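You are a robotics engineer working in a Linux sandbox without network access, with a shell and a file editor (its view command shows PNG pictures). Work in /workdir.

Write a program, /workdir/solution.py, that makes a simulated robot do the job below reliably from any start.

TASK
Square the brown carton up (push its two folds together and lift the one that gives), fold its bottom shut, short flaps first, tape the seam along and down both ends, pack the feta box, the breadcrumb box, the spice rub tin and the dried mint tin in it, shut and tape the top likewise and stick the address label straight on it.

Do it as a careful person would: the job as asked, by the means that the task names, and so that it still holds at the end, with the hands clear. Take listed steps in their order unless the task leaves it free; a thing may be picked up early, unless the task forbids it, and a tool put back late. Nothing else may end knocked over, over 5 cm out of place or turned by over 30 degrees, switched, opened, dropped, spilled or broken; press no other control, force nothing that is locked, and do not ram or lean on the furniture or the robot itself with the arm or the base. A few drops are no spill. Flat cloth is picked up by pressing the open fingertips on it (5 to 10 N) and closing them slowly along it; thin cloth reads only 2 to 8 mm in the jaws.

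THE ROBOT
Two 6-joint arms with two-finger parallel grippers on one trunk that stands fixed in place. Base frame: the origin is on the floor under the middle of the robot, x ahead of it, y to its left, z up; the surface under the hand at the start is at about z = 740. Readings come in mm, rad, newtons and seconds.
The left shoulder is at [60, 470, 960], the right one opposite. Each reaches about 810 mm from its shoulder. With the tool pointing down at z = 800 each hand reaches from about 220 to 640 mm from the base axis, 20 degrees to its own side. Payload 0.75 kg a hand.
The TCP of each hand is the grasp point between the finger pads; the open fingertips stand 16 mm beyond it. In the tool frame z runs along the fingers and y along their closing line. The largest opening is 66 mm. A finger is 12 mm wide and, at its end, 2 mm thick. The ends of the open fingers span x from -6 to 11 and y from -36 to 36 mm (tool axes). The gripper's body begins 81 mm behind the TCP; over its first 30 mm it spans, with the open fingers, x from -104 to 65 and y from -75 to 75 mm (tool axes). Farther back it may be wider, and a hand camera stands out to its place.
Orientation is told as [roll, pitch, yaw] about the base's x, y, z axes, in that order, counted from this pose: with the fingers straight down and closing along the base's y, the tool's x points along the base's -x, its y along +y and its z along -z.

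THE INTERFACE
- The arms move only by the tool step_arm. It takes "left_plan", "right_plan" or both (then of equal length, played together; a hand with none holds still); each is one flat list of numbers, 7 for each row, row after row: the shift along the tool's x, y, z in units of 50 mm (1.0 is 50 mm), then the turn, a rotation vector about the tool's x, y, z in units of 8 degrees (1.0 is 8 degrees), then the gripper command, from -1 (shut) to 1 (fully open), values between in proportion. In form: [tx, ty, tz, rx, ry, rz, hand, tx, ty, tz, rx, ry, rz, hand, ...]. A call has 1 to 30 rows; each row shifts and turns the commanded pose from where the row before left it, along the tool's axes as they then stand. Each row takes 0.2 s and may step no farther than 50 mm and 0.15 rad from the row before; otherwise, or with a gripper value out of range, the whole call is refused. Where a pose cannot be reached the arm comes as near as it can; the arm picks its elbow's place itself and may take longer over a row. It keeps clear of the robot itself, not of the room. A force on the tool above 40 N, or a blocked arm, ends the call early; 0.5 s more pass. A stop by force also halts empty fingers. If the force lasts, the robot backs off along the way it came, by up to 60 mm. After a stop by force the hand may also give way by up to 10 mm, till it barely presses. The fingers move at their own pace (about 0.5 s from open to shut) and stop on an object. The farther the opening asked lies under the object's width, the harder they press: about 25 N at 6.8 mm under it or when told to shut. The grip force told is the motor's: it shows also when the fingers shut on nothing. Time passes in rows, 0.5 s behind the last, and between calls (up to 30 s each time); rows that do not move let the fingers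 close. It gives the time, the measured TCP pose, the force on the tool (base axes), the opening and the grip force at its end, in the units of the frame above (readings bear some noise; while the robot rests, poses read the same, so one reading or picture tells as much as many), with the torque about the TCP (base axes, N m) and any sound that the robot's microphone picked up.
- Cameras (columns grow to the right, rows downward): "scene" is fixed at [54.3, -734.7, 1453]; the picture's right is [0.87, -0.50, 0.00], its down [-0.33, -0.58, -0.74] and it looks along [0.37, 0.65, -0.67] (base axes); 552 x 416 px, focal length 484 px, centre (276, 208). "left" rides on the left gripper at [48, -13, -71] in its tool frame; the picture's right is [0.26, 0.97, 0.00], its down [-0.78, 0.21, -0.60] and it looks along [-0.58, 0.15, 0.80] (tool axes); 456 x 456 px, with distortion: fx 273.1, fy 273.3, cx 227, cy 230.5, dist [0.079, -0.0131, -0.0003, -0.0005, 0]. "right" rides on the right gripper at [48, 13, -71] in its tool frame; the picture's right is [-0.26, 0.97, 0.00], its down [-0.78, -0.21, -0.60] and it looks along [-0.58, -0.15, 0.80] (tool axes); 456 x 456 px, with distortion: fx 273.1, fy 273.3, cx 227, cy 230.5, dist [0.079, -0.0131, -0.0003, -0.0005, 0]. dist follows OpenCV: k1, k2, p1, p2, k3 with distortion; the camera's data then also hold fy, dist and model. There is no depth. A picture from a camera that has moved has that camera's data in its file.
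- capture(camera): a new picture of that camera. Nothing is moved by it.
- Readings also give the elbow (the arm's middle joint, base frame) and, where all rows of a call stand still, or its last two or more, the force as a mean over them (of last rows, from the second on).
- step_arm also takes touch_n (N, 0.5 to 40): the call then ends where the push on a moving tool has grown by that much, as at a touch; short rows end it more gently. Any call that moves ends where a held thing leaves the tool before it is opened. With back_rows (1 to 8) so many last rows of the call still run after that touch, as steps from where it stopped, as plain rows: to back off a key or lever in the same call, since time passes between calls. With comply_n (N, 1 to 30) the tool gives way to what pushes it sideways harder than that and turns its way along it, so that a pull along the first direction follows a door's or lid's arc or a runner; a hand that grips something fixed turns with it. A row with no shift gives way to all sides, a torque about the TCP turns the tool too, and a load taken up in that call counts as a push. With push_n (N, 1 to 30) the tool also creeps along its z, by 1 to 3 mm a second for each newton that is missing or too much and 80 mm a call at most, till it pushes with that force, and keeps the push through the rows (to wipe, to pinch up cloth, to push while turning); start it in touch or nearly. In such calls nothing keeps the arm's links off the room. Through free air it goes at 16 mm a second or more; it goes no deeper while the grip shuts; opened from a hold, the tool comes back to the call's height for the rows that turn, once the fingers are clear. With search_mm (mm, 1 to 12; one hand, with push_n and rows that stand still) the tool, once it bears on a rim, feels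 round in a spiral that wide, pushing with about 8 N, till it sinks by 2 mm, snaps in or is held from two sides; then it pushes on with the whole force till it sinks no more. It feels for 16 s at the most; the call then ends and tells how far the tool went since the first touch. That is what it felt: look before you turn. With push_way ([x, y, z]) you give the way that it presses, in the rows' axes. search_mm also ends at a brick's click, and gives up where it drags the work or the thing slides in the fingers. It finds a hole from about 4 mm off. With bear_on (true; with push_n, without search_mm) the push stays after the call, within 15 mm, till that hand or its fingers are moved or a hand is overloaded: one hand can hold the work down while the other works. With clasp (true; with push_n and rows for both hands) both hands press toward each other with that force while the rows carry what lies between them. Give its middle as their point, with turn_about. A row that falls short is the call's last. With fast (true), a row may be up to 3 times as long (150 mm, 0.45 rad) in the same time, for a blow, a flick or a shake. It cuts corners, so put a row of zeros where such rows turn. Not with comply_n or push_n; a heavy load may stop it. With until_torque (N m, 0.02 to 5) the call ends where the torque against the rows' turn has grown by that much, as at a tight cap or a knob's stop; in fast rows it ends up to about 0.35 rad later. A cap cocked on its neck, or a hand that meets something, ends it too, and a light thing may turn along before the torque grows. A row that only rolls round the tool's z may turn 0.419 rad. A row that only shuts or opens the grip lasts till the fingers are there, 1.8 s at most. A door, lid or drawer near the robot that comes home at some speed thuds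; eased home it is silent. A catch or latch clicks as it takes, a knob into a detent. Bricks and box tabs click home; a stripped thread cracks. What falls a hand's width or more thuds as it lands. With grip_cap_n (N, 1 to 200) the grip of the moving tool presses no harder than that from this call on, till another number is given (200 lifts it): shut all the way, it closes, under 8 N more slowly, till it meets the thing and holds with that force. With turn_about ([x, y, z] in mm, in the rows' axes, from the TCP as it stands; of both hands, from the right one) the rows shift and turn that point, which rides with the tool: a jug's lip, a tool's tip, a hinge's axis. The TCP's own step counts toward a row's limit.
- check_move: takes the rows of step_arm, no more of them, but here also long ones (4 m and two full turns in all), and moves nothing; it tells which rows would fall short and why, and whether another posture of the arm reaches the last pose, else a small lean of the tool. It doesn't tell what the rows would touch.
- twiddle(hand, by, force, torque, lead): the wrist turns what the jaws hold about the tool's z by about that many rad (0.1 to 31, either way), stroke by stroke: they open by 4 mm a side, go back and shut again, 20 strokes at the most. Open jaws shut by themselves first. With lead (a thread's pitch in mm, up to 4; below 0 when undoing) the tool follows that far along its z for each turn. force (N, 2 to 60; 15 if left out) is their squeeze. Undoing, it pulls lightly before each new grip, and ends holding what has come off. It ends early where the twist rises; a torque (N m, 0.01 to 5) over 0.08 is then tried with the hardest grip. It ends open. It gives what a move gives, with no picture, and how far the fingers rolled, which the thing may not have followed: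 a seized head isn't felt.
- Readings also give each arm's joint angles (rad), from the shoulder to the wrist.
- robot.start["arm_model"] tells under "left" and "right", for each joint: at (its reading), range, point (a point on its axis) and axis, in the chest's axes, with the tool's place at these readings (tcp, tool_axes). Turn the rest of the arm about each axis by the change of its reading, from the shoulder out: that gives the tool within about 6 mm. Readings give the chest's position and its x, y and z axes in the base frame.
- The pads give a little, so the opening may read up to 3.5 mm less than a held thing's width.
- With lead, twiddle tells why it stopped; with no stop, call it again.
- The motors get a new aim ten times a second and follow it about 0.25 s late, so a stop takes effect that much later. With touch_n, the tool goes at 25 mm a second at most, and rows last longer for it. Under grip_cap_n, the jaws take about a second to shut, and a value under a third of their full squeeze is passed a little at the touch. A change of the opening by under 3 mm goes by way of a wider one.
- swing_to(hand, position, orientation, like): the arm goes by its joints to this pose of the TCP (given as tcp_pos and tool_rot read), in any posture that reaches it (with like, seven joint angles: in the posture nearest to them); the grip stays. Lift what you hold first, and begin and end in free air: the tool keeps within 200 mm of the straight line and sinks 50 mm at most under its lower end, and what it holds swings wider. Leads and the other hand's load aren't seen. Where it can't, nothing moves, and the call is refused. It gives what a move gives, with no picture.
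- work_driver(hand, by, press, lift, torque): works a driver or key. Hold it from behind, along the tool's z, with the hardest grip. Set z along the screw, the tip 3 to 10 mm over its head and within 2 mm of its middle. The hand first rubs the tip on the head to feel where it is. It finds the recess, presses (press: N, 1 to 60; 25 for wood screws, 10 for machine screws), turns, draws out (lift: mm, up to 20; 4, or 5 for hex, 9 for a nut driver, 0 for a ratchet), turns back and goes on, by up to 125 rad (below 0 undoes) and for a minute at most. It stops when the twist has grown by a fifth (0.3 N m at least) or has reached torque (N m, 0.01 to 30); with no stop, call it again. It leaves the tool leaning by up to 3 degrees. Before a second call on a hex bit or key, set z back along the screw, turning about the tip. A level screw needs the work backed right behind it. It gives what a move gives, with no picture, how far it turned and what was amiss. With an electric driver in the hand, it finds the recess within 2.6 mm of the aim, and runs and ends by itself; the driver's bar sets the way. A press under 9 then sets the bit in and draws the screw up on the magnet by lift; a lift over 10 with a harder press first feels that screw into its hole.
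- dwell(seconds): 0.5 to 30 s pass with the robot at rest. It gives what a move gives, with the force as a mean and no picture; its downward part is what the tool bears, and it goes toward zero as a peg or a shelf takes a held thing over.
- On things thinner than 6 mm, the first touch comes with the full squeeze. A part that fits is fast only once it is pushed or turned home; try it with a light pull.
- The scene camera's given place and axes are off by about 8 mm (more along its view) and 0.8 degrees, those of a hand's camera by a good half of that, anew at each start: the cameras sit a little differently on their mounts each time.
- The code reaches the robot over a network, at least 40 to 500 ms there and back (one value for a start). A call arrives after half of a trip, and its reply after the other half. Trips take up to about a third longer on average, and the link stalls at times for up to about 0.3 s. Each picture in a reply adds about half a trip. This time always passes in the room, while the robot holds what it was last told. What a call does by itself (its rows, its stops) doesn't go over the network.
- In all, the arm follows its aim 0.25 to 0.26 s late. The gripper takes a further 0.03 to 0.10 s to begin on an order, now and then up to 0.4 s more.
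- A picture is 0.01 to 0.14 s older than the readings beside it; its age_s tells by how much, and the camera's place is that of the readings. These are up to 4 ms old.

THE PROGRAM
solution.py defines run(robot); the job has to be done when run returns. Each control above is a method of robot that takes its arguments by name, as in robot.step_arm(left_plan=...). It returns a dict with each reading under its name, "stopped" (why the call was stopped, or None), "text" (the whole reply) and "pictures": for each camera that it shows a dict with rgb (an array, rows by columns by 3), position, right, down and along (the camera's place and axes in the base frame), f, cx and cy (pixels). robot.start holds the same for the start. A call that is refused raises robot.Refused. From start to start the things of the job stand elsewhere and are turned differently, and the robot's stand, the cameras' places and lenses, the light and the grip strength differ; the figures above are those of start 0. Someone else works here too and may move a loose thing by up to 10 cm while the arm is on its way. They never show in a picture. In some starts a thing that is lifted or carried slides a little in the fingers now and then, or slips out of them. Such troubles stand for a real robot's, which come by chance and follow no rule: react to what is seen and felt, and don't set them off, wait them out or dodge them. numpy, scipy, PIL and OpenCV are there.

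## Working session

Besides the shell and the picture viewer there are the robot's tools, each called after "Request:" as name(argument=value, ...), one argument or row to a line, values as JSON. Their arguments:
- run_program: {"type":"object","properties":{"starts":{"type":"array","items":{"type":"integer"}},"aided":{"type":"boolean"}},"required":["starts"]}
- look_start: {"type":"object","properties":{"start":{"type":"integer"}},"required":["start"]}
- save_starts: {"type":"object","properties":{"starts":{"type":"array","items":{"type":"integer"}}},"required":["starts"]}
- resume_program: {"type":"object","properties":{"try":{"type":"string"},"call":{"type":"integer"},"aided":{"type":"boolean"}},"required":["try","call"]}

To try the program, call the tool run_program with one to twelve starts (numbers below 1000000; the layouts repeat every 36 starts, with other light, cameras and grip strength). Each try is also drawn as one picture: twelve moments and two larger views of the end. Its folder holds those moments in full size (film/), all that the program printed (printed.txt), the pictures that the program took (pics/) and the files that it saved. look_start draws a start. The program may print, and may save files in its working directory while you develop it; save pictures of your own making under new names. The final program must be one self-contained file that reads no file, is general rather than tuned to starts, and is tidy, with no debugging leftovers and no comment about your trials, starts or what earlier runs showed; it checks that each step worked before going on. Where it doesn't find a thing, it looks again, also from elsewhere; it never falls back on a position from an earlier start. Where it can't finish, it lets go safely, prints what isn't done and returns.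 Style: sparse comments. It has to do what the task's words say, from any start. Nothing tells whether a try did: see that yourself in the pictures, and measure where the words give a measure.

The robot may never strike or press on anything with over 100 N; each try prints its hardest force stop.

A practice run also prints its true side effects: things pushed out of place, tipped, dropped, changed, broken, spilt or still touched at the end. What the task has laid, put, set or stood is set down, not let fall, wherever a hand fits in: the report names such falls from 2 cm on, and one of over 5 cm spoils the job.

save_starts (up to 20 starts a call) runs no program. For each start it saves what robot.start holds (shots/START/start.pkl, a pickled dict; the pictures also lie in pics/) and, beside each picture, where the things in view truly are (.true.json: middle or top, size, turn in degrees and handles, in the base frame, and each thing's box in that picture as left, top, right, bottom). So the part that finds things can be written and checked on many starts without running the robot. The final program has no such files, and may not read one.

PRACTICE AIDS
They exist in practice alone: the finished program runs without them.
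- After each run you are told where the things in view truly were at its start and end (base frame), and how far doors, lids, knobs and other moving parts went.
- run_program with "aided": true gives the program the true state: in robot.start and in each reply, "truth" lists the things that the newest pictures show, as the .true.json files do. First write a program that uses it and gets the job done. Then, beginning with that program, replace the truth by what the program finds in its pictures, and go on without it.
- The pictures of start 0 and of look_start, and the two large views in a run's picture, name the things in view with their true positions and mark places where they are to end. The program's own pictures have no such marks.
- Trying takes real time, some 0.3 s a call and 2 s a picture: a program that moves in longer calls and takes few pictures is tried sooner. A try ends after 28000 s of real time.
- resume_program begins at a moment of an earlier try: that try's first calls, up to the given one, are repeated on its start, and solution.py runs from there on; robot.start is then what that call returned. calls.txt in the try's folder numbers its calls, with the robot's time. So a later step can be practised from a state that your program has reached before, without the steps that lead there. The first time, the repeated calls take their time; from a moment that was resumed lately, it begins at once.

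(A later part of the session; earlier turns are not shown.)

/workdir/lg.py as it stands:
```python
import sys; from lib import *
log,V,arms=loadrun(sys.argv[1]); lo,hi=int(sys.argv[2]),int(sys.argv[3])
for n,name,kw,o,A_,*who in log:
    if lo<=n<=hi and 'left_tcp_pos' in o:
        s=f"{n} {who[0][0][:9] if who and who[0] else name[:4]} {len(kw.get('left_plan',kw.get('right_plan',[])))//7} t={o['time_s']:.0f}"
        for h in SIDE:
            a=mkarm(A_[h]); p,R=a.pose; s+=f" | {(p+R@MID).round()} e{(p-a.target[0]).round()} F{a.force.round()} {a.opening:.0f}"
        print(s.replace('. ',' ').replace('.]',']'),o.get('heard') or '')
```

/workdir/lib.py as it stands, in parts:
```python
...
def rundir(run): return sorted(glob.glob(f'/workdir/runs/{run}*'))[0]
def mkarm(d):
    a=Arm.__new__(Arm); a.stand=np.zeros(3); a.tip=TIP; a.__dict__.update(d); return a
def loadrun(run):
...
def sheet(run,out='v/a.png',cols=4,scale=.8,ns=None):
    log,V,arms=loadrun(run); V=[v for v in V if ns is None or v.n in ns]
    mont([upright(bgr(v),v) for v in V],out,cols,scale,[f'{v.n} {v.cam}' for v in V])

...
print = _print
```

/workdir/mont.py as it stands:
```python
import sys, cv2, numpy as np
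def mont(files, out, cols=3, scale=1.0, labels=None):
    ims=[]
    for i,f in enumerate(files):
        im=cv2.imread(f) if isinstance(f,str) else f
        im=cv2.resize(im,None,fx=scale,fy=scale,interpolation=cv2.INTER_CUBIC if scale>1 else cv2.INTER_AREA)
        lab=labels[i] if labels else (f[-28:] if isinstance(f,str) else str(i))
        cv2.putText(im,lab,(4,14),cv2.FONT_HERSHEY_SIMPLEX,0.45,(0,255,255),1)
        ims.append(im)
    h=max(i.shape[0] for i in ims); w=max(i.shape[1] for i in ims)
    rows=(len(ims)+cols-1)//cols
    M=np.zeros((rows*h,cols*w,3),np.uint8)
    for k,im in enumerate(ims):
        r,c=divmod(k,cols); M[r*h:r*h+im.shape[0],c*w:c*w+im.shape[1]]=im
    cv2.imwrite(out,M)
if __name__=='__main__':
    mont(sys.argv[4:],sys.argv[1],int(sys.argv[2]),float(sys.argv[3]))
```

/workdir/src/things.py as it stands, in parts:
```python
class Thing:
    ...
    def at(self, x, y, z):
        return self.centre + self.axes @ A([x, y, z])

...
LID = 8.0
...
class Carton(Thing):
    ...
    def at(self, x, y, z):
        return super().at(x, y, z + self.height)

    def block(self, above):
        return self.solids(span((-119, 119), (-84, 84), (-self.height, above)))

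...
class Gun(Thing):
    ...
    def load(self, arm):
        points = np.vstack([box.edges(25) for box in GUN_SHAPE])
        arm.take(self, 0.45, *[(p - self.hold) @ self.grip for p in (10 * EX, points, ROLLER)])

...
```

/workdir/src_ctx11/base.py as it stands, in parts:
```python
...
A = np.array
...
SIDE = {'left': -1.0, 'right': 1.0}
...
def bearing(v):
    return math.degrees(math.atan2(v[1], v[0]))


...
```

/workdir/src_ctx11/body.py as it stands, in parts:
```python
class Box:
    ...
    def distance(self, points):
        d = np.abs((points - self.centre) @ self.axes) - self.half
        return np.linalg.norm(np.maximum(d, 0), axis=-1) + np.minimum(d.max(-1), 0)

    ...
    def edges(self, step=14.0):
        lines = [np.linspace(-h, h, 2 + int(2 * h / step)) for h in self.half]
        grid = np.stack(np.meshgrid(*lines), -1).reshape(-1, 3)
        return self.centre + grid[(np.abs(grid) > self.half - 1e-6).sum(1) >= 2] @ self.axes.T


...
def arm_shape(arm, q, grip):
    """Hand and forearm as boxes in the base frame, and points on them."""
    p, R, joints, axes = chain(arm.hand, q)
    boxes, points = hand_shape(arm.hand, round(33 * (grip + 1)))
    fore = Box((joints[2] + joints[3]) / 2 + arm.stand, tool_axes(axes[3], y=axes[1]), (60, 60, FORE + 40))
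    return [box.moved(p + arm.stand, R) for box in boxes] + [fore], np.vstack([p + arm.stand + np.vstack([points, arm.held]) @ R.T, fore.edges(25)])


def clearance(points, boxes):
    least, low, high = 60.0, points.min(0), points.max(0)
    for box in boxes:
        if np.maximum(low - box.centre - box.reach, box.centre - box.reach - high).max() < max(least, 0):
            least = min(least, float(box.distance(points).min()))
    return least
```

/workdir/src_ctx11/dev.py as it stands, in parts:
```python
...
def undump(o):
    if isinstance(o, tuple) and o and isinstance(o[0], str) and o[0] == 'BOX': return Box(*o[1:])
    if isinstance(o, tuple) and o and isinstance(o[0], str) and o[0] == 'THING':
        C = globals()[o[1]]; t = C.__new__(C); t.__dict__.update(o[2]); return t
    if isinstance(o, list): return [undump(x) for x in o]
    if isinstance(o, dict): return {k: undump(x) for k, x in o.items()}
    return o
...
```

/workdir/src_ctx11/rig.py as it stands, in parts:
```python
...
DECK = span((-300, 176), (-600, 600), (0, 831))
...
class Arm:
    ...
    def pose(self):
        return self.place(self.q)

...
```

```bash
cd /workdir; cat > d4.py <<'E'
from lib import *
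log,V,arms=loadrun('065_start16')
for e in log:
    if 82<=e[0]<=86:
        print(e[0],e[1],e[5]); print(e[3].get('text','')[:1500])
        for h in SIDE:
            k=h+'_plan'
            if k in e[2]: print(h); print(A(e[2][k]).reshape(-1,7)*[50,50,50,8,8,8,1])
E
python3 d4.py | cut -c1-900 | head -150; python3 -c "
from lib import *
sheet('065_start16',ns=[66,69,84,87,89],cols=3,scale=1)"
```

```text
82 step_arm ['open_sleeve']
time_s: 197.8
left_tcp_pos: [311.3, -109.8, 752.6]
left_tool_rot: [-0.602, 0.035, 0.964]
left_contact_force: [-0.1, -0.9, -6.0]
left_torque: [-0.15, -0.01, -0.13]
left_opening: 0.0
left_gripper_force: 19.6
left_joint angles: [1.265, 0.979, 0.0, 1.157, -0.628, 0.583, 2.695]
left_elbow: [145.2, 200.9, 1078.0]
right_tcp_pos: [404.6, -454.2, 876.7]
right_tool_rot: [0.042, -0.392, 1.853]
right_contact_force: [8.8, -5.1, -2.0]
right_torque: [-0.14, -0.24, 0.0]
right_opening: 55.8
right_gripper_force: 0.0
right_joint angles: [-0.147, 0.255, 0.0, 1.934, 0.365, 1.185, -2.187]
right_elbow: [192.0, -490.2, 1234.9]
left joints allow a turn about the tool's z of: [3.491, -0.349]
right joints allow a turn about the tool's z of: [5.236, -0.873]
chest position: [0.0, -0.1, 959.9]
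chest axes: [[1.0, 0.0, 0.0], [0.0, 1.0, 0.0], [0.0, 0.0, 1.0]]
left
[[-1.2   1.19  0.75 -0.18 -0.21  0.   -1.  ]
 [-1.27  1.26  0.8  -0.19 -0.22  0.   -1.  ]
 [-1.22  1.21  0.77 -0.18 -0.21  0.   -1.  ]
 [-0.92  0.91  0.58 -0.14 -0.16  0.   -1.  ]
 [-0.79  0.78  0.5  -0.12 -0.14  0.   -1.  ]
 [-0.74  0.73  0.47 -0.11 -0.13  0.   -1.  ]
 [-0.68  0.67  0.44 -0.1  -0.12  0.   -1.  ]]
right
[[-6.83  0.38 -7.94  0.15  0.19  0.12  0.7 ]
 [-7.29  0.29 -7.51  0.17  0.2   0.11  0.7 ]
 [-7.83  0.21 -6.96  0.18  0.19  0.11  0.7 ]
 [-8.76  0.03 -6.12  0.2   0.08  0.13  0.7 ]
 [-9.4  -0.1  -5.39  0.21  0.02  0.13  0.7 ]
 [-9.46  0.13 -4.7   0.14  0.11  0.07  0.7 ]
 [-9.82  0.07 -4.01  0.14  0.1   0.06  0.7 ]]
83 step_arm ['open_sleeve']
time_s: 199.4
left_tcp_pos: [312.8, -122.6, 752.2]
left_tool_rot: [-0.642, 0.039, 0.881]
left_contact_force: [1.2, -4.3, 1.6]
left_torque: [-0.29, 0.02, -0.11]
left_opening: 0.0
left_gripper_force: 19.8
left_joint angles: [1.26, 0.997, 0.0, 1.141, -0.646, 0.517, 2.642]
left_elbow: [147.0, 198.9, 1073.1]
right_tcp_pos: [417.8, -465.2, 874.6]
right_tool_rot: [0.044, -0.388, 1.892]
right_contact_force: [9.3, -5.8, 2.7]
right_torque: [0.06, 0.18, 0.2]
right_opening: 55.8
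right_gripper_force: 0.2
right_joint angles: [-0.162, 0.305, 0.0, 1.864, 0.342, 1.22, -2.222]
right_elbow: [204.9, -494.1, 1228.1]
left joints allow a turn about the tool's z of: [3.316, -0.349]
right joints allow a turn about the tool's z of: [5.236, -0.698]
chest position: [0.0, -0.2, 959.9]
chest axes: [[1.0, 0.0, 0.0001], [0.0, 1.0, 0.0001], [-0.0001, -0.0001, 1.0]]
stops so far: 1, the hardest at 40 N
stopped in row 5 (left hand): the force on the tool passed its limit at 40 N (the readings are from after the stop); the commanded pose is now the measured one
left
[[ 0.   -0.   -0.    0.    0.   -0.   -1.  ]
 [ 0.46 11.41 21.46  0.08  1.45  3.33 -1.  ]
 [ 6.07 -3.98  3.64  1.29  2.18  2.76 -1.  ]
 [ 5.95 -4.16  4.18  1.2   2.38  2.46 -1.  ]
 [ 5.38 -4.63  4.51  1.28  2.33  2.65 -1.  ]
 [ 5.02 -5.03  5.07  1.27  2.47  2.53 -1.  ]
 [ 4.58 -5.16  5.38  1.28  2.48  2.53 -1.  ]]
right
[[ 0.   -0.   -0.    0.    0.   -0.    0.7 ]
 [13.87 -7.35  3.99 -1.73 -0.33 -1.08  0.7 ]
 [ 7.57 -6.4  -3.68 -0.65  0.05 -1.33  0.7 ]
 [ 7.54 -6.18 -3.67 -0.65  0.05 -1.33  0.7 ]
 [ 7.68 -5.97 -3.75 -0.65  0.05 -1.33  0.7 ]
 [ 7.64 -5.76 -3.74 -0.64  0.05 -1.32  0.7 ]
 [ 7.77 -5.54 -3.8  -0.64  0.05 -1.32  0.7 ]]
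84 capture ['scene']
taken
85 step_arm ['withdraw']
time_s: 202.1
left_tcp_pos: [299.6, -108.7, 864.7]
left_tool_rot: [-0.658, 0.042, 0.885]
left_contact_force: [3.5, -9.3, -4.6]
left_torque: [-0.16, -0.06, -0.12]
left_opening: 0.0
left_gripper_force: 19.9
left_joint angles: [1.279, 0.728, 0.0, 1.262, -0.552, 0.641, 2.538]
left_elbow: [129.9, 235.8, 1143.9]
right_tcp_pos: [417.0, -464.6, 874.5]
right_tool_rot: [0.045, -0.391, 1.883]
right_contact_force: [6.1, -3.4, -0.1]
right_torque: [-0.07, -0.05, 0.04]
right_opening: 55.8
right_gripper_force: 0.1
right_joint angles: [-0.162, 0.304, 0.0, 1.868, 0.346, 1.22, -2.217]
right_elbow: [204.9, -494.1, 1228.1]
left joints allow a turn about the tool's z of: [5.585, -0.524]
chest position: [0.0, -0.1, 959.9]
chest axes: [[1.0, 0.0, 0.0], [0.0, 1.0, 0.0], [0.0, 0.0, 1.0]]
stops so far: 1, the hardest at 40 N
left
[[  6.88 -29.8  -31.75   2.49   1.17  -0.52  -1.  ]
 [  0.38  -5.02 -11.63  -0.03   0.01   0.01  -1.  ]
 [  0.19  -5.1  -11.57  -0.03  -0.    -0.    -1.  ]
 [  0.19  -5.1  -11.56  -0.03  -0.    -0.    -1.  ]
 [  0.19  -5.1  -11.55  -0.03  -0.    -0.    -1.  ]
 [  0.19  -5.1  -11.55  -0.03  -0.    -0.    -1.  ]
 [  0.19  -5.1  -11.54  -0.03  -0.    -0.    -1.  ]
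 [  0.19  -5.1  -11.54  -0.03  -0.    -0.    -1.  ]]
86 step_arm ['inspect']
time_s: 206.1
left_tcp_pos: [298.2, -108.3, 866.1]
left_tool_rot: [-0.657, 0.044, 0.885]
left_contact_force: [2.5, -8.1, -3.4]
left_torque: [-0.05, 0.03, -0.01]
left_opening: 0.0
left_gripper_force: 19.5
left_joint angles: [1.281, 0.723, 0.0, 1.265, -0.55, 0.642, 2.538]
left_elbow: [130.0, 236.9, 1145.8]
right_tcp_pos: [246.0, -359.5, 1088.8]
right_tool_rot: [-0.049, -0.23, 0.456]
right_contact_force: [4.3, 2.6, 2.6]
right_torque: [0.14, -0.14, 0.03]
right_opening: 65.7
right_gripper_force: 0.2
right_joint angles: [0.614, -0.614, 0.0, 2.04, -0.086, 1.497, 0.161]
right_elbow: [-42.0, -541.9, 1239.0]
right joints allow a turn about the tool's z of: [2.793, -3.142]
chest position: [0.0, -0.1, 959.9]
chest axes: [[1.0, 0.0, 0.0], [0.0, 1.0, 0.0], [0.0, 0.0, 1.0]]
stops so far: 1, the hardest at 40 N
right
[[-26.18   0.7  -22.34   1.19   2.69   4.35   1.  ]
 [-19.22   4.5  -11.15   0.04   1.96   4.99   1.  ]
 [-17.66   7.4  -11.32   0.42   1.9    5.06   1.  ]
 [-15.62   9.93 -11.48   0.79   1.78   5.13   1.  ]
 [-13.2   12.02 -11.62   1.13   1.58   5.2    1.  ]
 [-10.49  13.6  -11.73   1.42   1.32   5.28   1.  ]
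 [ -7.59  14.64 -11.8    1.66   1.     5.37   1.  ]
 [ -4.59  15.1  -11.84   1.84   0.65   5.45   1.  ]
 [ -1.61  15.02 -11.84   1.94   0.26   5.55   1.  ]
 [  1.23  14.37 -11.8    1.96  -0.14   5.64   1.  ]
 [  3.84  13.21 -11.7    1.91  -0.55   5.75   1.  ]
 [  6.12  11.59 -11.55   1.78  -0.94   5.85   1.  ]
 [  8.     9.6  -11.35   1.57  -1.29   5.97   1.  ]
 [  9.41   7.33 -11.1    1.29  -1.61   6.08   1.  ]
 [ 10.33   4.85 -10.79   0.95  -1.86   6.21   1.  ]
 [  0.     0.     0.     0.     0.    -0.     1.  ]]
```

View /workdir/v/a.png

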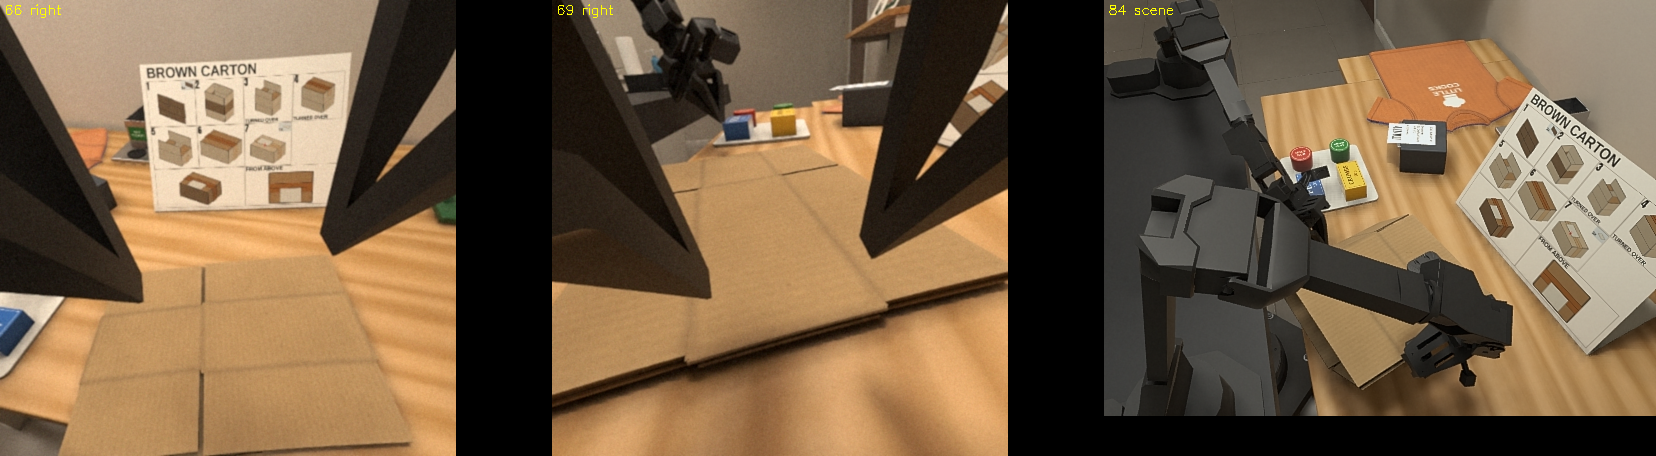

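```bash
cd /workdir; cat src/label.py; awk '$1>=497' runs/065_start18/notes.txt; python3 lg.py 065_start18 498 530; python3 -c "
from lib import *
log,V,arms=loadrun('065_start18')
sheet('065_start18',ns=[v.n for v in V if 498<=v.n<530],cols=3,scale=1)"
```

```text
def peeling_way(label, skew, tilt, roll):
    R = lean(tilt, heading(label.turn + skew), roll)
    points = (-30, 25, 32), (-15, -2, 32), (16, -2, 32), (14, 15, 0), (10, 45, 0), (10, 80, 0), (0, 120, 0)
    return [at(label.at(x - 57, 0, label.height + z), R, grip_for(opening), tip=MID) for x, z, opening in points]


def laying_way(box, skew, roll, tilt, off):
    """The far end of the label goes down first; the last three stops let go of it."""
    R = lean(tilt, heading(box.turn + skew), roll)
    arc = [(57 - math.sqrt(97 ** 2 - z * z), z, 0) for z in (52, 40, 28, 16, 6)]
    points = (-24, 110, 0), (-24, 70, 0), *arc, (-41, 8, 10), (-75, 10, 10), (-130, 45, 10)
    return [at(box.at(x, off, LID + z), R, grip_for(opening), tip=MID) for x, z, opening in points]


def label_plan(rig, box, label):
    """How the left hand peels the label off, and how it then lays it on one long flap, beside the seam."""
    best = -6.0, None
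    for skew, tilt, roll in itertools.product((0, -8, -16, -24, 8, -32), (72, 64), (90, -90)):
        limit = min(10, rig.rate(rig.left, peeling_way(label, skew, tilt, roll), (label.name, 'arm'))[0])
        for laying in itertools.product([skew], [roll], (72, 66), (-36, 36)):
            score = min(limit, rig.rate(rig.left, laying_way(box, *laying), ('carton', 'arm'))[0]) if limit > best[0] else limit
            best = max(best, (score, ((skew, tilt, roll), laying)), key=lambda pair: pair[0])
    if not best[1]:
        raise NoRoom('the label is out of reach')
    return best[1]


def take_label(rig, label, peeling):
    """Pinches the end that stands out of the feeder."""
    left, way = rig.left, peeling_way(label, *peeling)
    rig.travel(left, rig.choose(left, {0: way}, (label.name, 'arm'))[1], way[0].grip)
    for stop, speed in zip(way[1:3], (15, 8)):
        rig.go(left, stop, speed=speed)
        rig.settle(left)
    rig.fingers(left, 0)
    left.take(label, 0.0, SLACK, span((-40, 40), (-55, 55), (15, 100)).edges(25))
    rig.go(left, *way[3:], speed=6)


def lay_label(rig, box, laying):
    """The right hand holds the label down while the left lets go, then wipes it flat."""
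    left, right, way = rig.left, rig.right, laying_way(box, *laying)

    def press(*points):
        R = lean(18, -box.e)
        return [at(box.at(x, laying[-1], LID + z), R, grip_for(opening), -EZ * 9 * (z == 0), UNDER) for x, z, opening in points]

    rig.travel(left, rig.choose(left, {0: way})[1], speed=24)
    for stops, speed in ((way[1:2], 12), (way[2:-3], 5)):
        rig.go(left, *stops, speed=speed)
        rig.settle(left, tolerance=1.5)
    left.unload()
    rig.travel(right, rig.choose(right, {0: press((40, 40, 40), (40, 0, 40), (-48, 0, 40))})[1], grip_for(40))
    rig.settle(right, tolerance=2.0)
    rig.go(right, *press((10, 20, 40), (10, 0, 40), (48, 0, 40), (48, 12, 40), (0, 12, 40), (0, 0, 40)), speed=8)
    rig.go(left, way[-3], rest=2)
    rig.go(left, *way[-2:], speed=6)
    rig.travel(left, PARKED, but=['carton'])
    rig.go(right, *press((-52, 0, 40), (-52, 15, 40), (0, 15, 0), (0, 0, 0), (-52, 0, 0), (-52, 15, 0),
                         (0, 15, 0), (0, 0, 0), (50, 0, 0), (50, 60, 0)), speed=10)


def stick_label(rig, box, label):
    for _ in range(3):
        with recovering(rig):
            if not rig.left.load:
                rig.travel(rig.right, PARKED)
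                locate(rig, label)
                peeling, laying = label_plan(rig, box, label)
                take_label(rig, label, peeling)
            locate(rig, box)
            lay_label(rig, box, laying)
        if not rig.left.load:
            views = inspect(rig, box)[1]
            stuck = Label(box.pose, box.height + LID)
            if stuck.sight(views, 90):
                if abs(stuck.turn - box.turn) > 8:
                    raise Failed('the label is not straight')
                return
    raise Failed('the label is not on the carton')
D0@35/74s
D1@92/204s
D2@110/241s
D3@158/346s
D4@213/475s
D5@245/545s
D6@387/755s
D7@437/866s
D8@497/998s
500 see address label 1 0.95 [563. -13.  23.] mv=1 err=-2,4,0.2
514 see carton 1 0.39 [ 384. -220.  -52.] mv=1 err=-2,2,0.9 [90.0, 90.0] [90.0, 90.0] 90 90 90 90
524 STOP ['lay_label']
Trouble: stopped in row 1 (left hand): the force on the tool passed its limit at 44 N (the readings are from after the stop); the commanded pose is now the measured one
524 back_off
528 see carton 1 0.36 [ 384. -222.  -52.] mv=3 err=-2,2,1.1 [90.0, 90.0] [90.0, 90.0] 90 90 90 90
535 STOP ['lay_label']
Trouble: stopped in row 1 (left hand): the force on the tool passed its limit at 42 N (the readings are from after the stop); the commanded pose is now the measured one
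535 back_off
539 see carton 1 0.37 [ 386. -224.  -52.] mv=3 err=-1,2,0.8 [90.0, 90.0] [90.0, 90.0] 90 90 90 90
545 STOP ['lay_label']
Trouble: stopped in row 1 (left hand): the force on the tool passed its limit at 44 N (the readings are from after the stop); the commanded pose is now the measured one
545 back_off
546 FAILED the label is not on the carton ['address', 'stick_label']
546 back_off
498 stick_lab 17 t=1002 | [228 -25 941] e[-2  1 -0] F[ 1 -6 -1] 66 | [ 361 -388 1078] e[-0  1 -3] F[7 1 4] 66 
499 locate 10 t=1005 | [228 -25 941] e[-2  1  0] F[ 1 -6 -1] 66 | [ 474  -83 1021] e[ 1  1 -1] F[-8 -8 -4] 66 
501 take_labe 8 t=1008 | [ 205 -107 1006] e[-0  2 -2] F[-1  1  2] 32 | [ 475  -83 1021] e[ 1  1 -1] F[-7 -6 -2] 66 
502 take_labe 0 t=1010 | [ 239 -134 1030] e[-0  1 -1] F[0 0 2] 32 | [ 475  -83 1022] e[1 1 0] F[-6 -6 -3] 66 
503 take_labe 23 t=1015 | [483 -48 842] e[ 1 -0  2] F[-5 10  4] 32 | [ 474  -82 1021] e[ 1  3 -0] F[-5 -4 -1] 66 
504 take_labe 3 t=1016 | [496 -43 813] e[-0 -1  0] F[-6  8  4] 32 | [ 474  -82 1021] e[ 1  3 -0] F[-4 -5 -1] 66 
505 take_labe 1 t=1017 | [496 -42 811] e[ 0 -0 -2] F[ 4 -8 -5] 32 | [ 474  -82 1021] e[ 1  3 -1] F[-3 -4 -2] 66 
506 take_labe 1 t=1018 | [497 -41 816] e[1 0 3] F[ 0 -0 -5] 32 | [ 475  -82 1022] e[ 1  3 -0] F[-4 -4 -1] 66 
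507 take_labe 1 t=1018 | [497 -43 816] e[ 1 -1  3] F[-3  5  3] 32 | [ 475  -81 1022] e[ 2  3 -0] F[-3 -4 -1] 66 
508 take_labe 4 t=1020 | [526 -30 816] e[ 1 -0  3] F[-6  8  4] 32 | [ 475  -81 1022] e[ 2  3 -0] F[-3 -4 -1] 66 
509 take_labe 1 t=1021 | [526 -30 814] e[ 1 -0  1] F[-4  7  4] 32 | [ 475  -81 1022] e[ 2  3 -0] F[-3 -3 -0] 66 
510 take_labe 1 t=1021 | [525 -29 813] e[ 1  1 -0] F[-5  8  2] 32 | [ 475  -81 1022] e[ 2  3 -0] F[-3 -3 -2] 66 
511 take_labe 2 t=1023 | [527 -30 820] e[ 2 -0  7] F[-9 10 11] 2 | [ 475  -81 1022] e[ 2  3 -0] F[-3 -3 -1] 66 
512 take_labe 22 t=1028 | [510 -36 935] e[-0  0  0] F[ 2 -1 -4] 0 | [ 475  -81 1021] e[ 2  3 -1] F[-2 -1 -0] 66 
513 locate 9 t=1030 | [509 -37 938] e[-1 -1  3] F[ 2 -2 -4] 0 | [ 278 -287 1144] e[ 1 -0 -4] F[4 4 4] 66 
515 lay_label 10 t=1033 | [ 440 -179  964] e[-0  1  2] F[-3  6  4] 0 | [ 278 -287 1144] e[ 1 -0 -5] F[4 4 4] 66 
516 lay_label 0 t=1034 | [ 371 -217  963] e[-0 -0  1] F[-4  7  4] 0 | [ 277 -288 1144] e[ 1 -1 -5] F[3 4 2] 66 
517 lay_label 2 t=1035 | [ 341 -223  960] e[0 0 2] F[-4  9  3] 0 | [ 277 -288 1144] e[ 1 -1 -5] F[3 3 3] 66 
518 lay_label 4 t=1037 | [ 338 -222  919] e[-3  1  0] F[ 0 -2  2] 0 | [ 277 -288 1144] e[ 1 -1 -5] F[3 3 2] 66 
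519 lay_label 1 t=1037 | [ 342 -221  917] e[ 2  1 -2] F[-5  9  3] 0 | [ 277 -288 1144] e[ 1 -1 -5] F[3 4 2] 66 
520 lay_label 1 t=1038 | [ 342 -222  917] e[ 1  1 -2] F[-5  9  3] 0 | [ 277 -288 1144] e[ 1 -1 -5] F[2 4 2] 66 
521 lay_label 1 t=1039 | [ 339 -224  920] e[-1 -1  1] F[ 2 -3 -5] 0 | [ 277 -288 1143] e[ 1 -1 -6] F[2 2 2] 66 
522 lay_label 16 t=1043 | [ 332 -216  886] e[ 1 -5 31] F[-2  5 18] 0 | [ 277 -288 1144] e[ 1 -1 -5] F[2 2 2] 66 
523 lay_label 1 t=1044 | [ 333 -216  886] e[ 2 -5 31] F[-1  2 32] 0 | [ 277 -288 1144] e[ 1 -1 -5] F[2 2 1] 66 
524 lay_label 1 t=1045 | [ 332 -216  886] e[0 0 0] F[-1  3  4] 0 | [ 277 -288 1144] e[0 0 0] F[-2 -2 -2] 66 
526 locate 2 t=1046 | [ 332 -216  886] e[0 0 0] F[0 1 1] 0 | [ 275 -287 1151] e[-1 -0  2] F[ 0 -1 -3] 66 
527 locate 0 t=1047 | [ 332 -216  886] e[0 0 0] F[-2  0  0] 0 | [ 276 -287 1152] e[-0  0  3] F[2 1 3] 66 
529 lay_label 12 t=1050 | [ 341 -226  980] e[-1 -0 21] F[ 2 -1  2] 0 | [ 275 -287 1151] e[-0 -0  2] F[1 1 2] 66 
530 lay_label 0 t=1051 | [ 341 -225  977] e[-0  0 18] F[-1  2  2] 0 | [ 275 -287 1150] e[-1 -0  1] F[0 1 2] 66 
```

View /workdir/v/a.png

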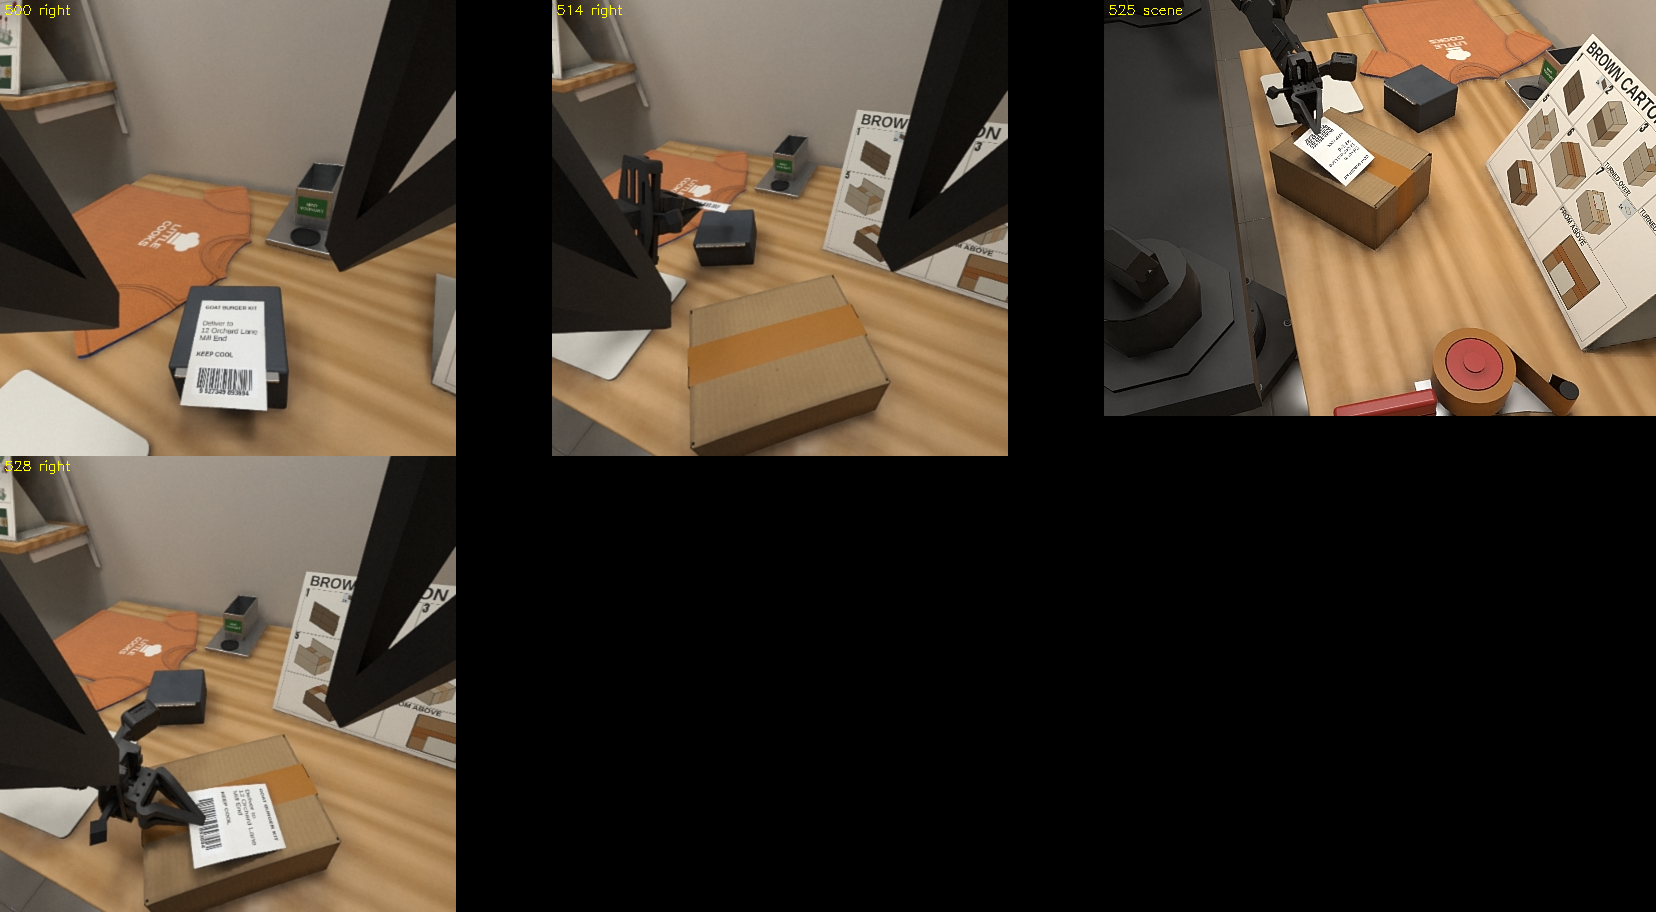

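```bash
cd /workdir; cat > d4.py <<'E'
from lib import *
for run,n in (('065_start18',523),('065_start2',None),('065_start26',None)):
    log,V,arms=loadrun(run)
    ck=pickle.load(open(rundir(run)+'/ck_9.pkl','rb')); box=undump(ck['job'])['box']; world=undump(ck['world'])
    es=[e for e in log if e[5]==['lay_label']]
    e=[e for e in log if e[0]==n][0] if n else min(es,key=lambda e:mkarm(e[4]['left']).pose[0][2])
    a=mkarm(e[4]['left']); a.held=np.zeros((0,3)); p,R=a.pose
    print(run,e[0],'tcp',(p-box.at(0,0,LID))@box.axes,'z axis',R[:,2]@box.axes,'skew',bearing(R[:,2])-box.turn, 'q',np.degrees(a.q))
    B,P=arm_shape(a,a.q,-1)
    blk=box.block(LID-3.5)
    for i,b in enumerate(B):
        pts=b.edges(5); d=blk[0].distance(pts); 
        if d.min()<25: print(' ',i,d.min().round(1),(pts[d.argmin()]-box.at(0,0,LID))@box.axes)
    print(' deck',clearance(P,[DECK]),'low',P[:,2].min(), {k:round(clearance(P,v)) for k,v in world.items() if v})
E
python3 d4.py
```

```text
065_start18 523 tcp [-45.41 -27.45  42.12] z axis [ 0.82 -0.5  -0.26] skew -31.533911417669216 q [ 62.15  54.5   63.99 119.29  24.02 -38.83]
  0 -7.3 [-111.05   37.47  -10.79]
 deck 60.0 low 836.7067948505829 {'leaflet': 60, 'address label': 60, 'carton': 0, 'board': 60, 'tape gun': 60}
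065_start2 503 tcp [-50.05  44.68   9.01] z axis [ 0.87 -0.38 -0.31] skew -23.30289140969984 q [ 57.86  54.71  68.02 125.93  22.52 -44.02]
  0 13.8 [-131.49   89.92  -39.65]
  6 7.7 [-35.73  40.69   4.19]
  7 10.9 [-43.32  48.31   7.44]
  8 14.6 [-50.64  60.18  11.14]
  9 18.6 [-58.83  72.42  15.14]
  10 23.3 [-70.35  81.73  19.79]
  11 3.9 [-36.88  41.17   0.39]
  12 2.4 [-45.9   49.39  -1.12]
  13 0.4 [-54.94  61.97  -3.12]
  14 -0.4 [-64.56  74.81  -3.87]
  15 1.4 [-78.84  80.05  -2.06]
 deck 60.0 low 808.8005483736889 {'leaflet': 60, 'address label': 60, 'carton': -2, 'board': 60, 'tape gun': 60}
065_start26 570 tcp [-53.47  43.48   9.98] z axis [ 0.87 -0.38 -0.31] skew -23.766038793739995 q [ 56.66  53.7   70.66 126.74  24.44 -45.9 ]
  0 14.0 [-117.61   97.93   -1.94]
  6 8.7 [-39.17  39.37   5.19]
  7 11.9 [-46.7   47.05   8.44]
  8 15.6 [-53.92  58.97  12.15]
  9 19.7 [-62.01  71.28  16.17]
  10 24.3 [-73.45  80.68  20.81]
  11 4.9 [-40.31  39.87   1.38]
  12 3.4 [-49.25  48.17  -0.12]
  13 1.4 [-58.17  60.84  -2.12]
  14 0.7 [-67.68  73.77  -2.85]
  15 2.4 [-79.97  83.55  -1.06]
 deck 60.0 low 809.7552664512615 {'leaflet': 60, 'address label': 60, 'carton': -1, 'board': 60, 'tape gun': 60}
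```

```bash
cd /workdir; awk '$1>=150 && $1<330' runs/065_start26/notes.txt; python3 lg.py 065_start26 163 172; python3 lg.py 065_start26 276 290; grep -h "Trouble" runs/06[0-5]*/printed.txt | sort | uniq -c | sort -rn | cut -c1-200; python3 -c "
from lib import *
log,V,arms=loadrun('065_start26')
sheet('065_start26',ns=[v.n for v in V if 165<=v.n<178 or 278<v.n<294],cols=4,scale=.8)"
```

```text
151 see carton 2 0.33 [ 391. -220.  -49.] mv=2 err=2,-0,-0.1 [90.0, 90.0] [51.0, 51.0] 52 52 88 88
159 see tape gun 1 0.92 [ 431. -733.   -5.] mv=1 err=2,-3,-0.1
164 see tape gun 1 0.88 [ 430. -734.   -5.] mv=2 err=1,-4,-0.4
168 back_off
170 STOP ['withdraw']
174 see tape gun 1 0.92 [ 426. -735.   -4.] mv=6 err=0,-0,-0.2
179 see carton 2 0.32 [ 391. -220.  -49.] mv=0 err=2,-0,0.0 [90.0, 90.0] [51.0, 51.0] 53 53 88 88
184 see tape gun 1 0.91 [ 427. -738.   -4.] mv=3 err=1,-3,-0.4
189 see tape gun 1 0.87 [ 427. -738.   -4.] mv=1 err=1,-3,0.0
217 SOUND ['draw_tape'] snap
229 see tape gun 1 0.90 [ 428. -730.   -6.] mv=3 err=-1,-3,0.4
234 see carton 2 0.35 [ 391. -220.  -49.] mv=0 err=2,-0,0.1 [90.0, 90.0] [90.0, 90.0] 90 90 90 90
257 see carton 2 0.39 [ 394. -216.  -52.] mv=0 err=2,-2,0.4 [0.0, 0.0] [0.0, 0.0] 0 1 0 0
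271 see carton 2 0.39 [ 386. -221.  -53.] mv=0 err=2,-2,0.3 [0.0, 0.0] [-51.0, -60.0] -52 -56 0 0
275 see feta box 1 0.96 [392.  72.  -4.] mv=0 err=2,-1,0.2
280 see feta box 1 0.98 [392.  72.  -4.] mv=0 err=2,-1,0.2
284 STOP ['set_down']
284 back_off
288 see feta box 1 0.87 [392.  69.  -4.] mv=4 err=3,-3,-0.5
293 see carton 2 0.38 [ 385. -222.  -53.] mv=1 err=1,-2,0.2 [0.0, 0.0] [-51.0, -60.0] -52 -56 0 0
296 see feta box 1 0.97 [392.  72.  -4.] mv=4 err=3,-0,-0.1
298 see feta box 1 0.97 [391.  71.  -4.] mv=1 err=2,-1,-0.5
309 see feta box 1 0.91 [273. -44.  91.] mv=3 err=2,-2,0.1
311 see feta box 1 0.85 [273. -42.  90.] mv=2 err=2,-0,-0.6
324 see feta box 1 0.80 [ 359. -241.   34.] mv=2 err=4,1,-2.6
327 see breadcrumb box 1 0.96 [398. 168.  -4.] mv=1 err=2,-1,-0.1
163 take_gun 1 t=386 | [ 355 -176  927] e[-0  2 -2] F[-0  0 27] 66 | [ 401 -745  808] e[0 1 1] F[0 1 2] 48 
165 take_gun 6 t=389 | [ 355 -176  927] e[-0  2 -2] F[ 0  1 26] 66 | [ 398 -747  751] e[-1 -0 -1] F[-3  3  4] 48 
166 take_gun 1 t=390 | [ 355 -176  927] e[-0  2 -2] F[-0 -0 26] 66 | [ 399 -747  752] e[-0  0 -0] F[-1  2  1] 48 
167 take_gun 2 t=392 | [ 355 -176  927] e[-0  2 -2] F[ 0  0 27] 66 | [ 399 -747  752] e[-0 -0 -1] F[-2  0  1] 22 
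168 take_gun 4 t=393 | [ 354 -176  927] e[-1  2 -2] F[-1  1 26] 66 | [ 399 -750  792] e[-0 -3  5] F[ 3 -5 -5] 0 
170 withdraw 11 t=394 | [ 356 -177  932] e[0 0 0] F[ 3 -9  5] 66 | [ 399 -750  793] e[0 0 0] F[ 1 -1  1] 0 
171 withdraw 5 t=396 | [ 347 -166 1002] e[-1  2 15] F[ 1  2 -5] 66 | [ 399 -750  793] e[0 0 0] F[ 1 -1  1] 0 
172 locate 23 t=401 | [ 347 -166 1006] e[-1  2 20] F[ 1 -1 -4] 66 | [ 344 -658 1059] e[1 0 5] F[ 1 -1 -4] 66 
276 pick_up 3 t=640 | [390  72 803] e[ 1 -0  1] F[ 2 -3  2] 66 | [ 361 -392 1079] e[-1 -3 -2] F[0 0 2] 66 
277 pick_up 1 t=641 | [389  74 800] e[-0  1 -2] F[ 0 -1  3] 66 | [ 360 -392 1078] e[-1 -3 -3] F[-0  1  3] 66 
278 pick_up 1 t=642 | [387  74 802] e[-2  1 -0] F[-7  9  1] 66 | [ 360 -392 1078] e[-1 -3 -3] F[0 1 3] 66 
279 pick_up 1 t=643 | [387  74 801] e[-1  1 -1] F[-7  8  2] 66 | [ 360 -392 1078] e[-1 -3 -3] F[-1  1  2] 66 
281 pick_up 4 t=645 | [389  72 768] e[ 0 -0  2] F[ 2 -2  2] 66 | [ 361 -392 1078] e[-1 -3 -3] F[-1 -0  2] 66 
282 pick_up 2 t=647 | [387  74 766] e[-1  1 -1] F[-1  1  5] 51 | [ 360 -392 1077] e[-1 -3 -4] F[-1  0  2] 66 
283 pick_up 4 t=649 | [387  73 837] e[-2  1  1] F[-2  2 -4] 52 | [ 361 -392 1077] e[-1 -3 -4] F[-1  0  1] 66 
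284 set_down 20 t=650 | [386  69 841] e[0 0 0] F[ 6 -6  0] 0 | [ 360 -392 1077] e[0 0 0] F[-3 -0 -3] 66 
286 locate 8 t=652 | [337 131 994] e[ 0  2 13] F[ 7 -8  3] 66 | [ 361 -392 1078] e[0 0 1] F[-3 -1 -1] 66 
287 locate 0 t=653 | [337 130 980] e[ 0  1 -1] F[-3  6 -2] 66 | [ 361 -392 1078] e[0 0 1] F[-2 -0 -2] 66 
289 inspect 6 t=656 | [337 130 980] e[ 0  1 -1] F[-3  5 -1] 66 | [ 278 -288 1153] e[ 1 -0  4] F[ 1  0 -2] 66 
290 inspect 0 t=657 | [336 129 980] e[-0  1 -2] F[-3  4 -1] 66 | [ 277 -287 1152] e[-1  0  3] F[1 2 4] 66 
     16 Trouble: the carton did not show from close by
      7 Trouble: the feta box is out of reach
      6 Trouble: the right arm finds no room to work
      5 Trouble: the tape gun did not show from close by
      2 Trouble: the fold did not give
      2 Trouble: stopped in row 1 (left hand): the force on the tool passed its limit at 44 N (the readings are from after the stop); the commanded pose is now the measured one
      1 Trouble: the load has left the hand
      1 Trouble: the feta box is not in sight
      1 Trouble: the feta box did not show from close by
      1 Trouble: the breadcrumb box did not show from close by
      1 Trouble: stopped in row 5 (left hand): the force on the tool passed its limit at 40 N (the readings are from after the stop); the commanded pose is now the measured one
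      1 Trouble: stopped in row 3 (left hand): the held thing left the tool; the commanded pose is now the measured one
      1 Trouble: stopped in row 1 (left hand): the force on the tool passed its limit at 42 N (the readings are from after the stop); the commanded pose is now the measured one
```

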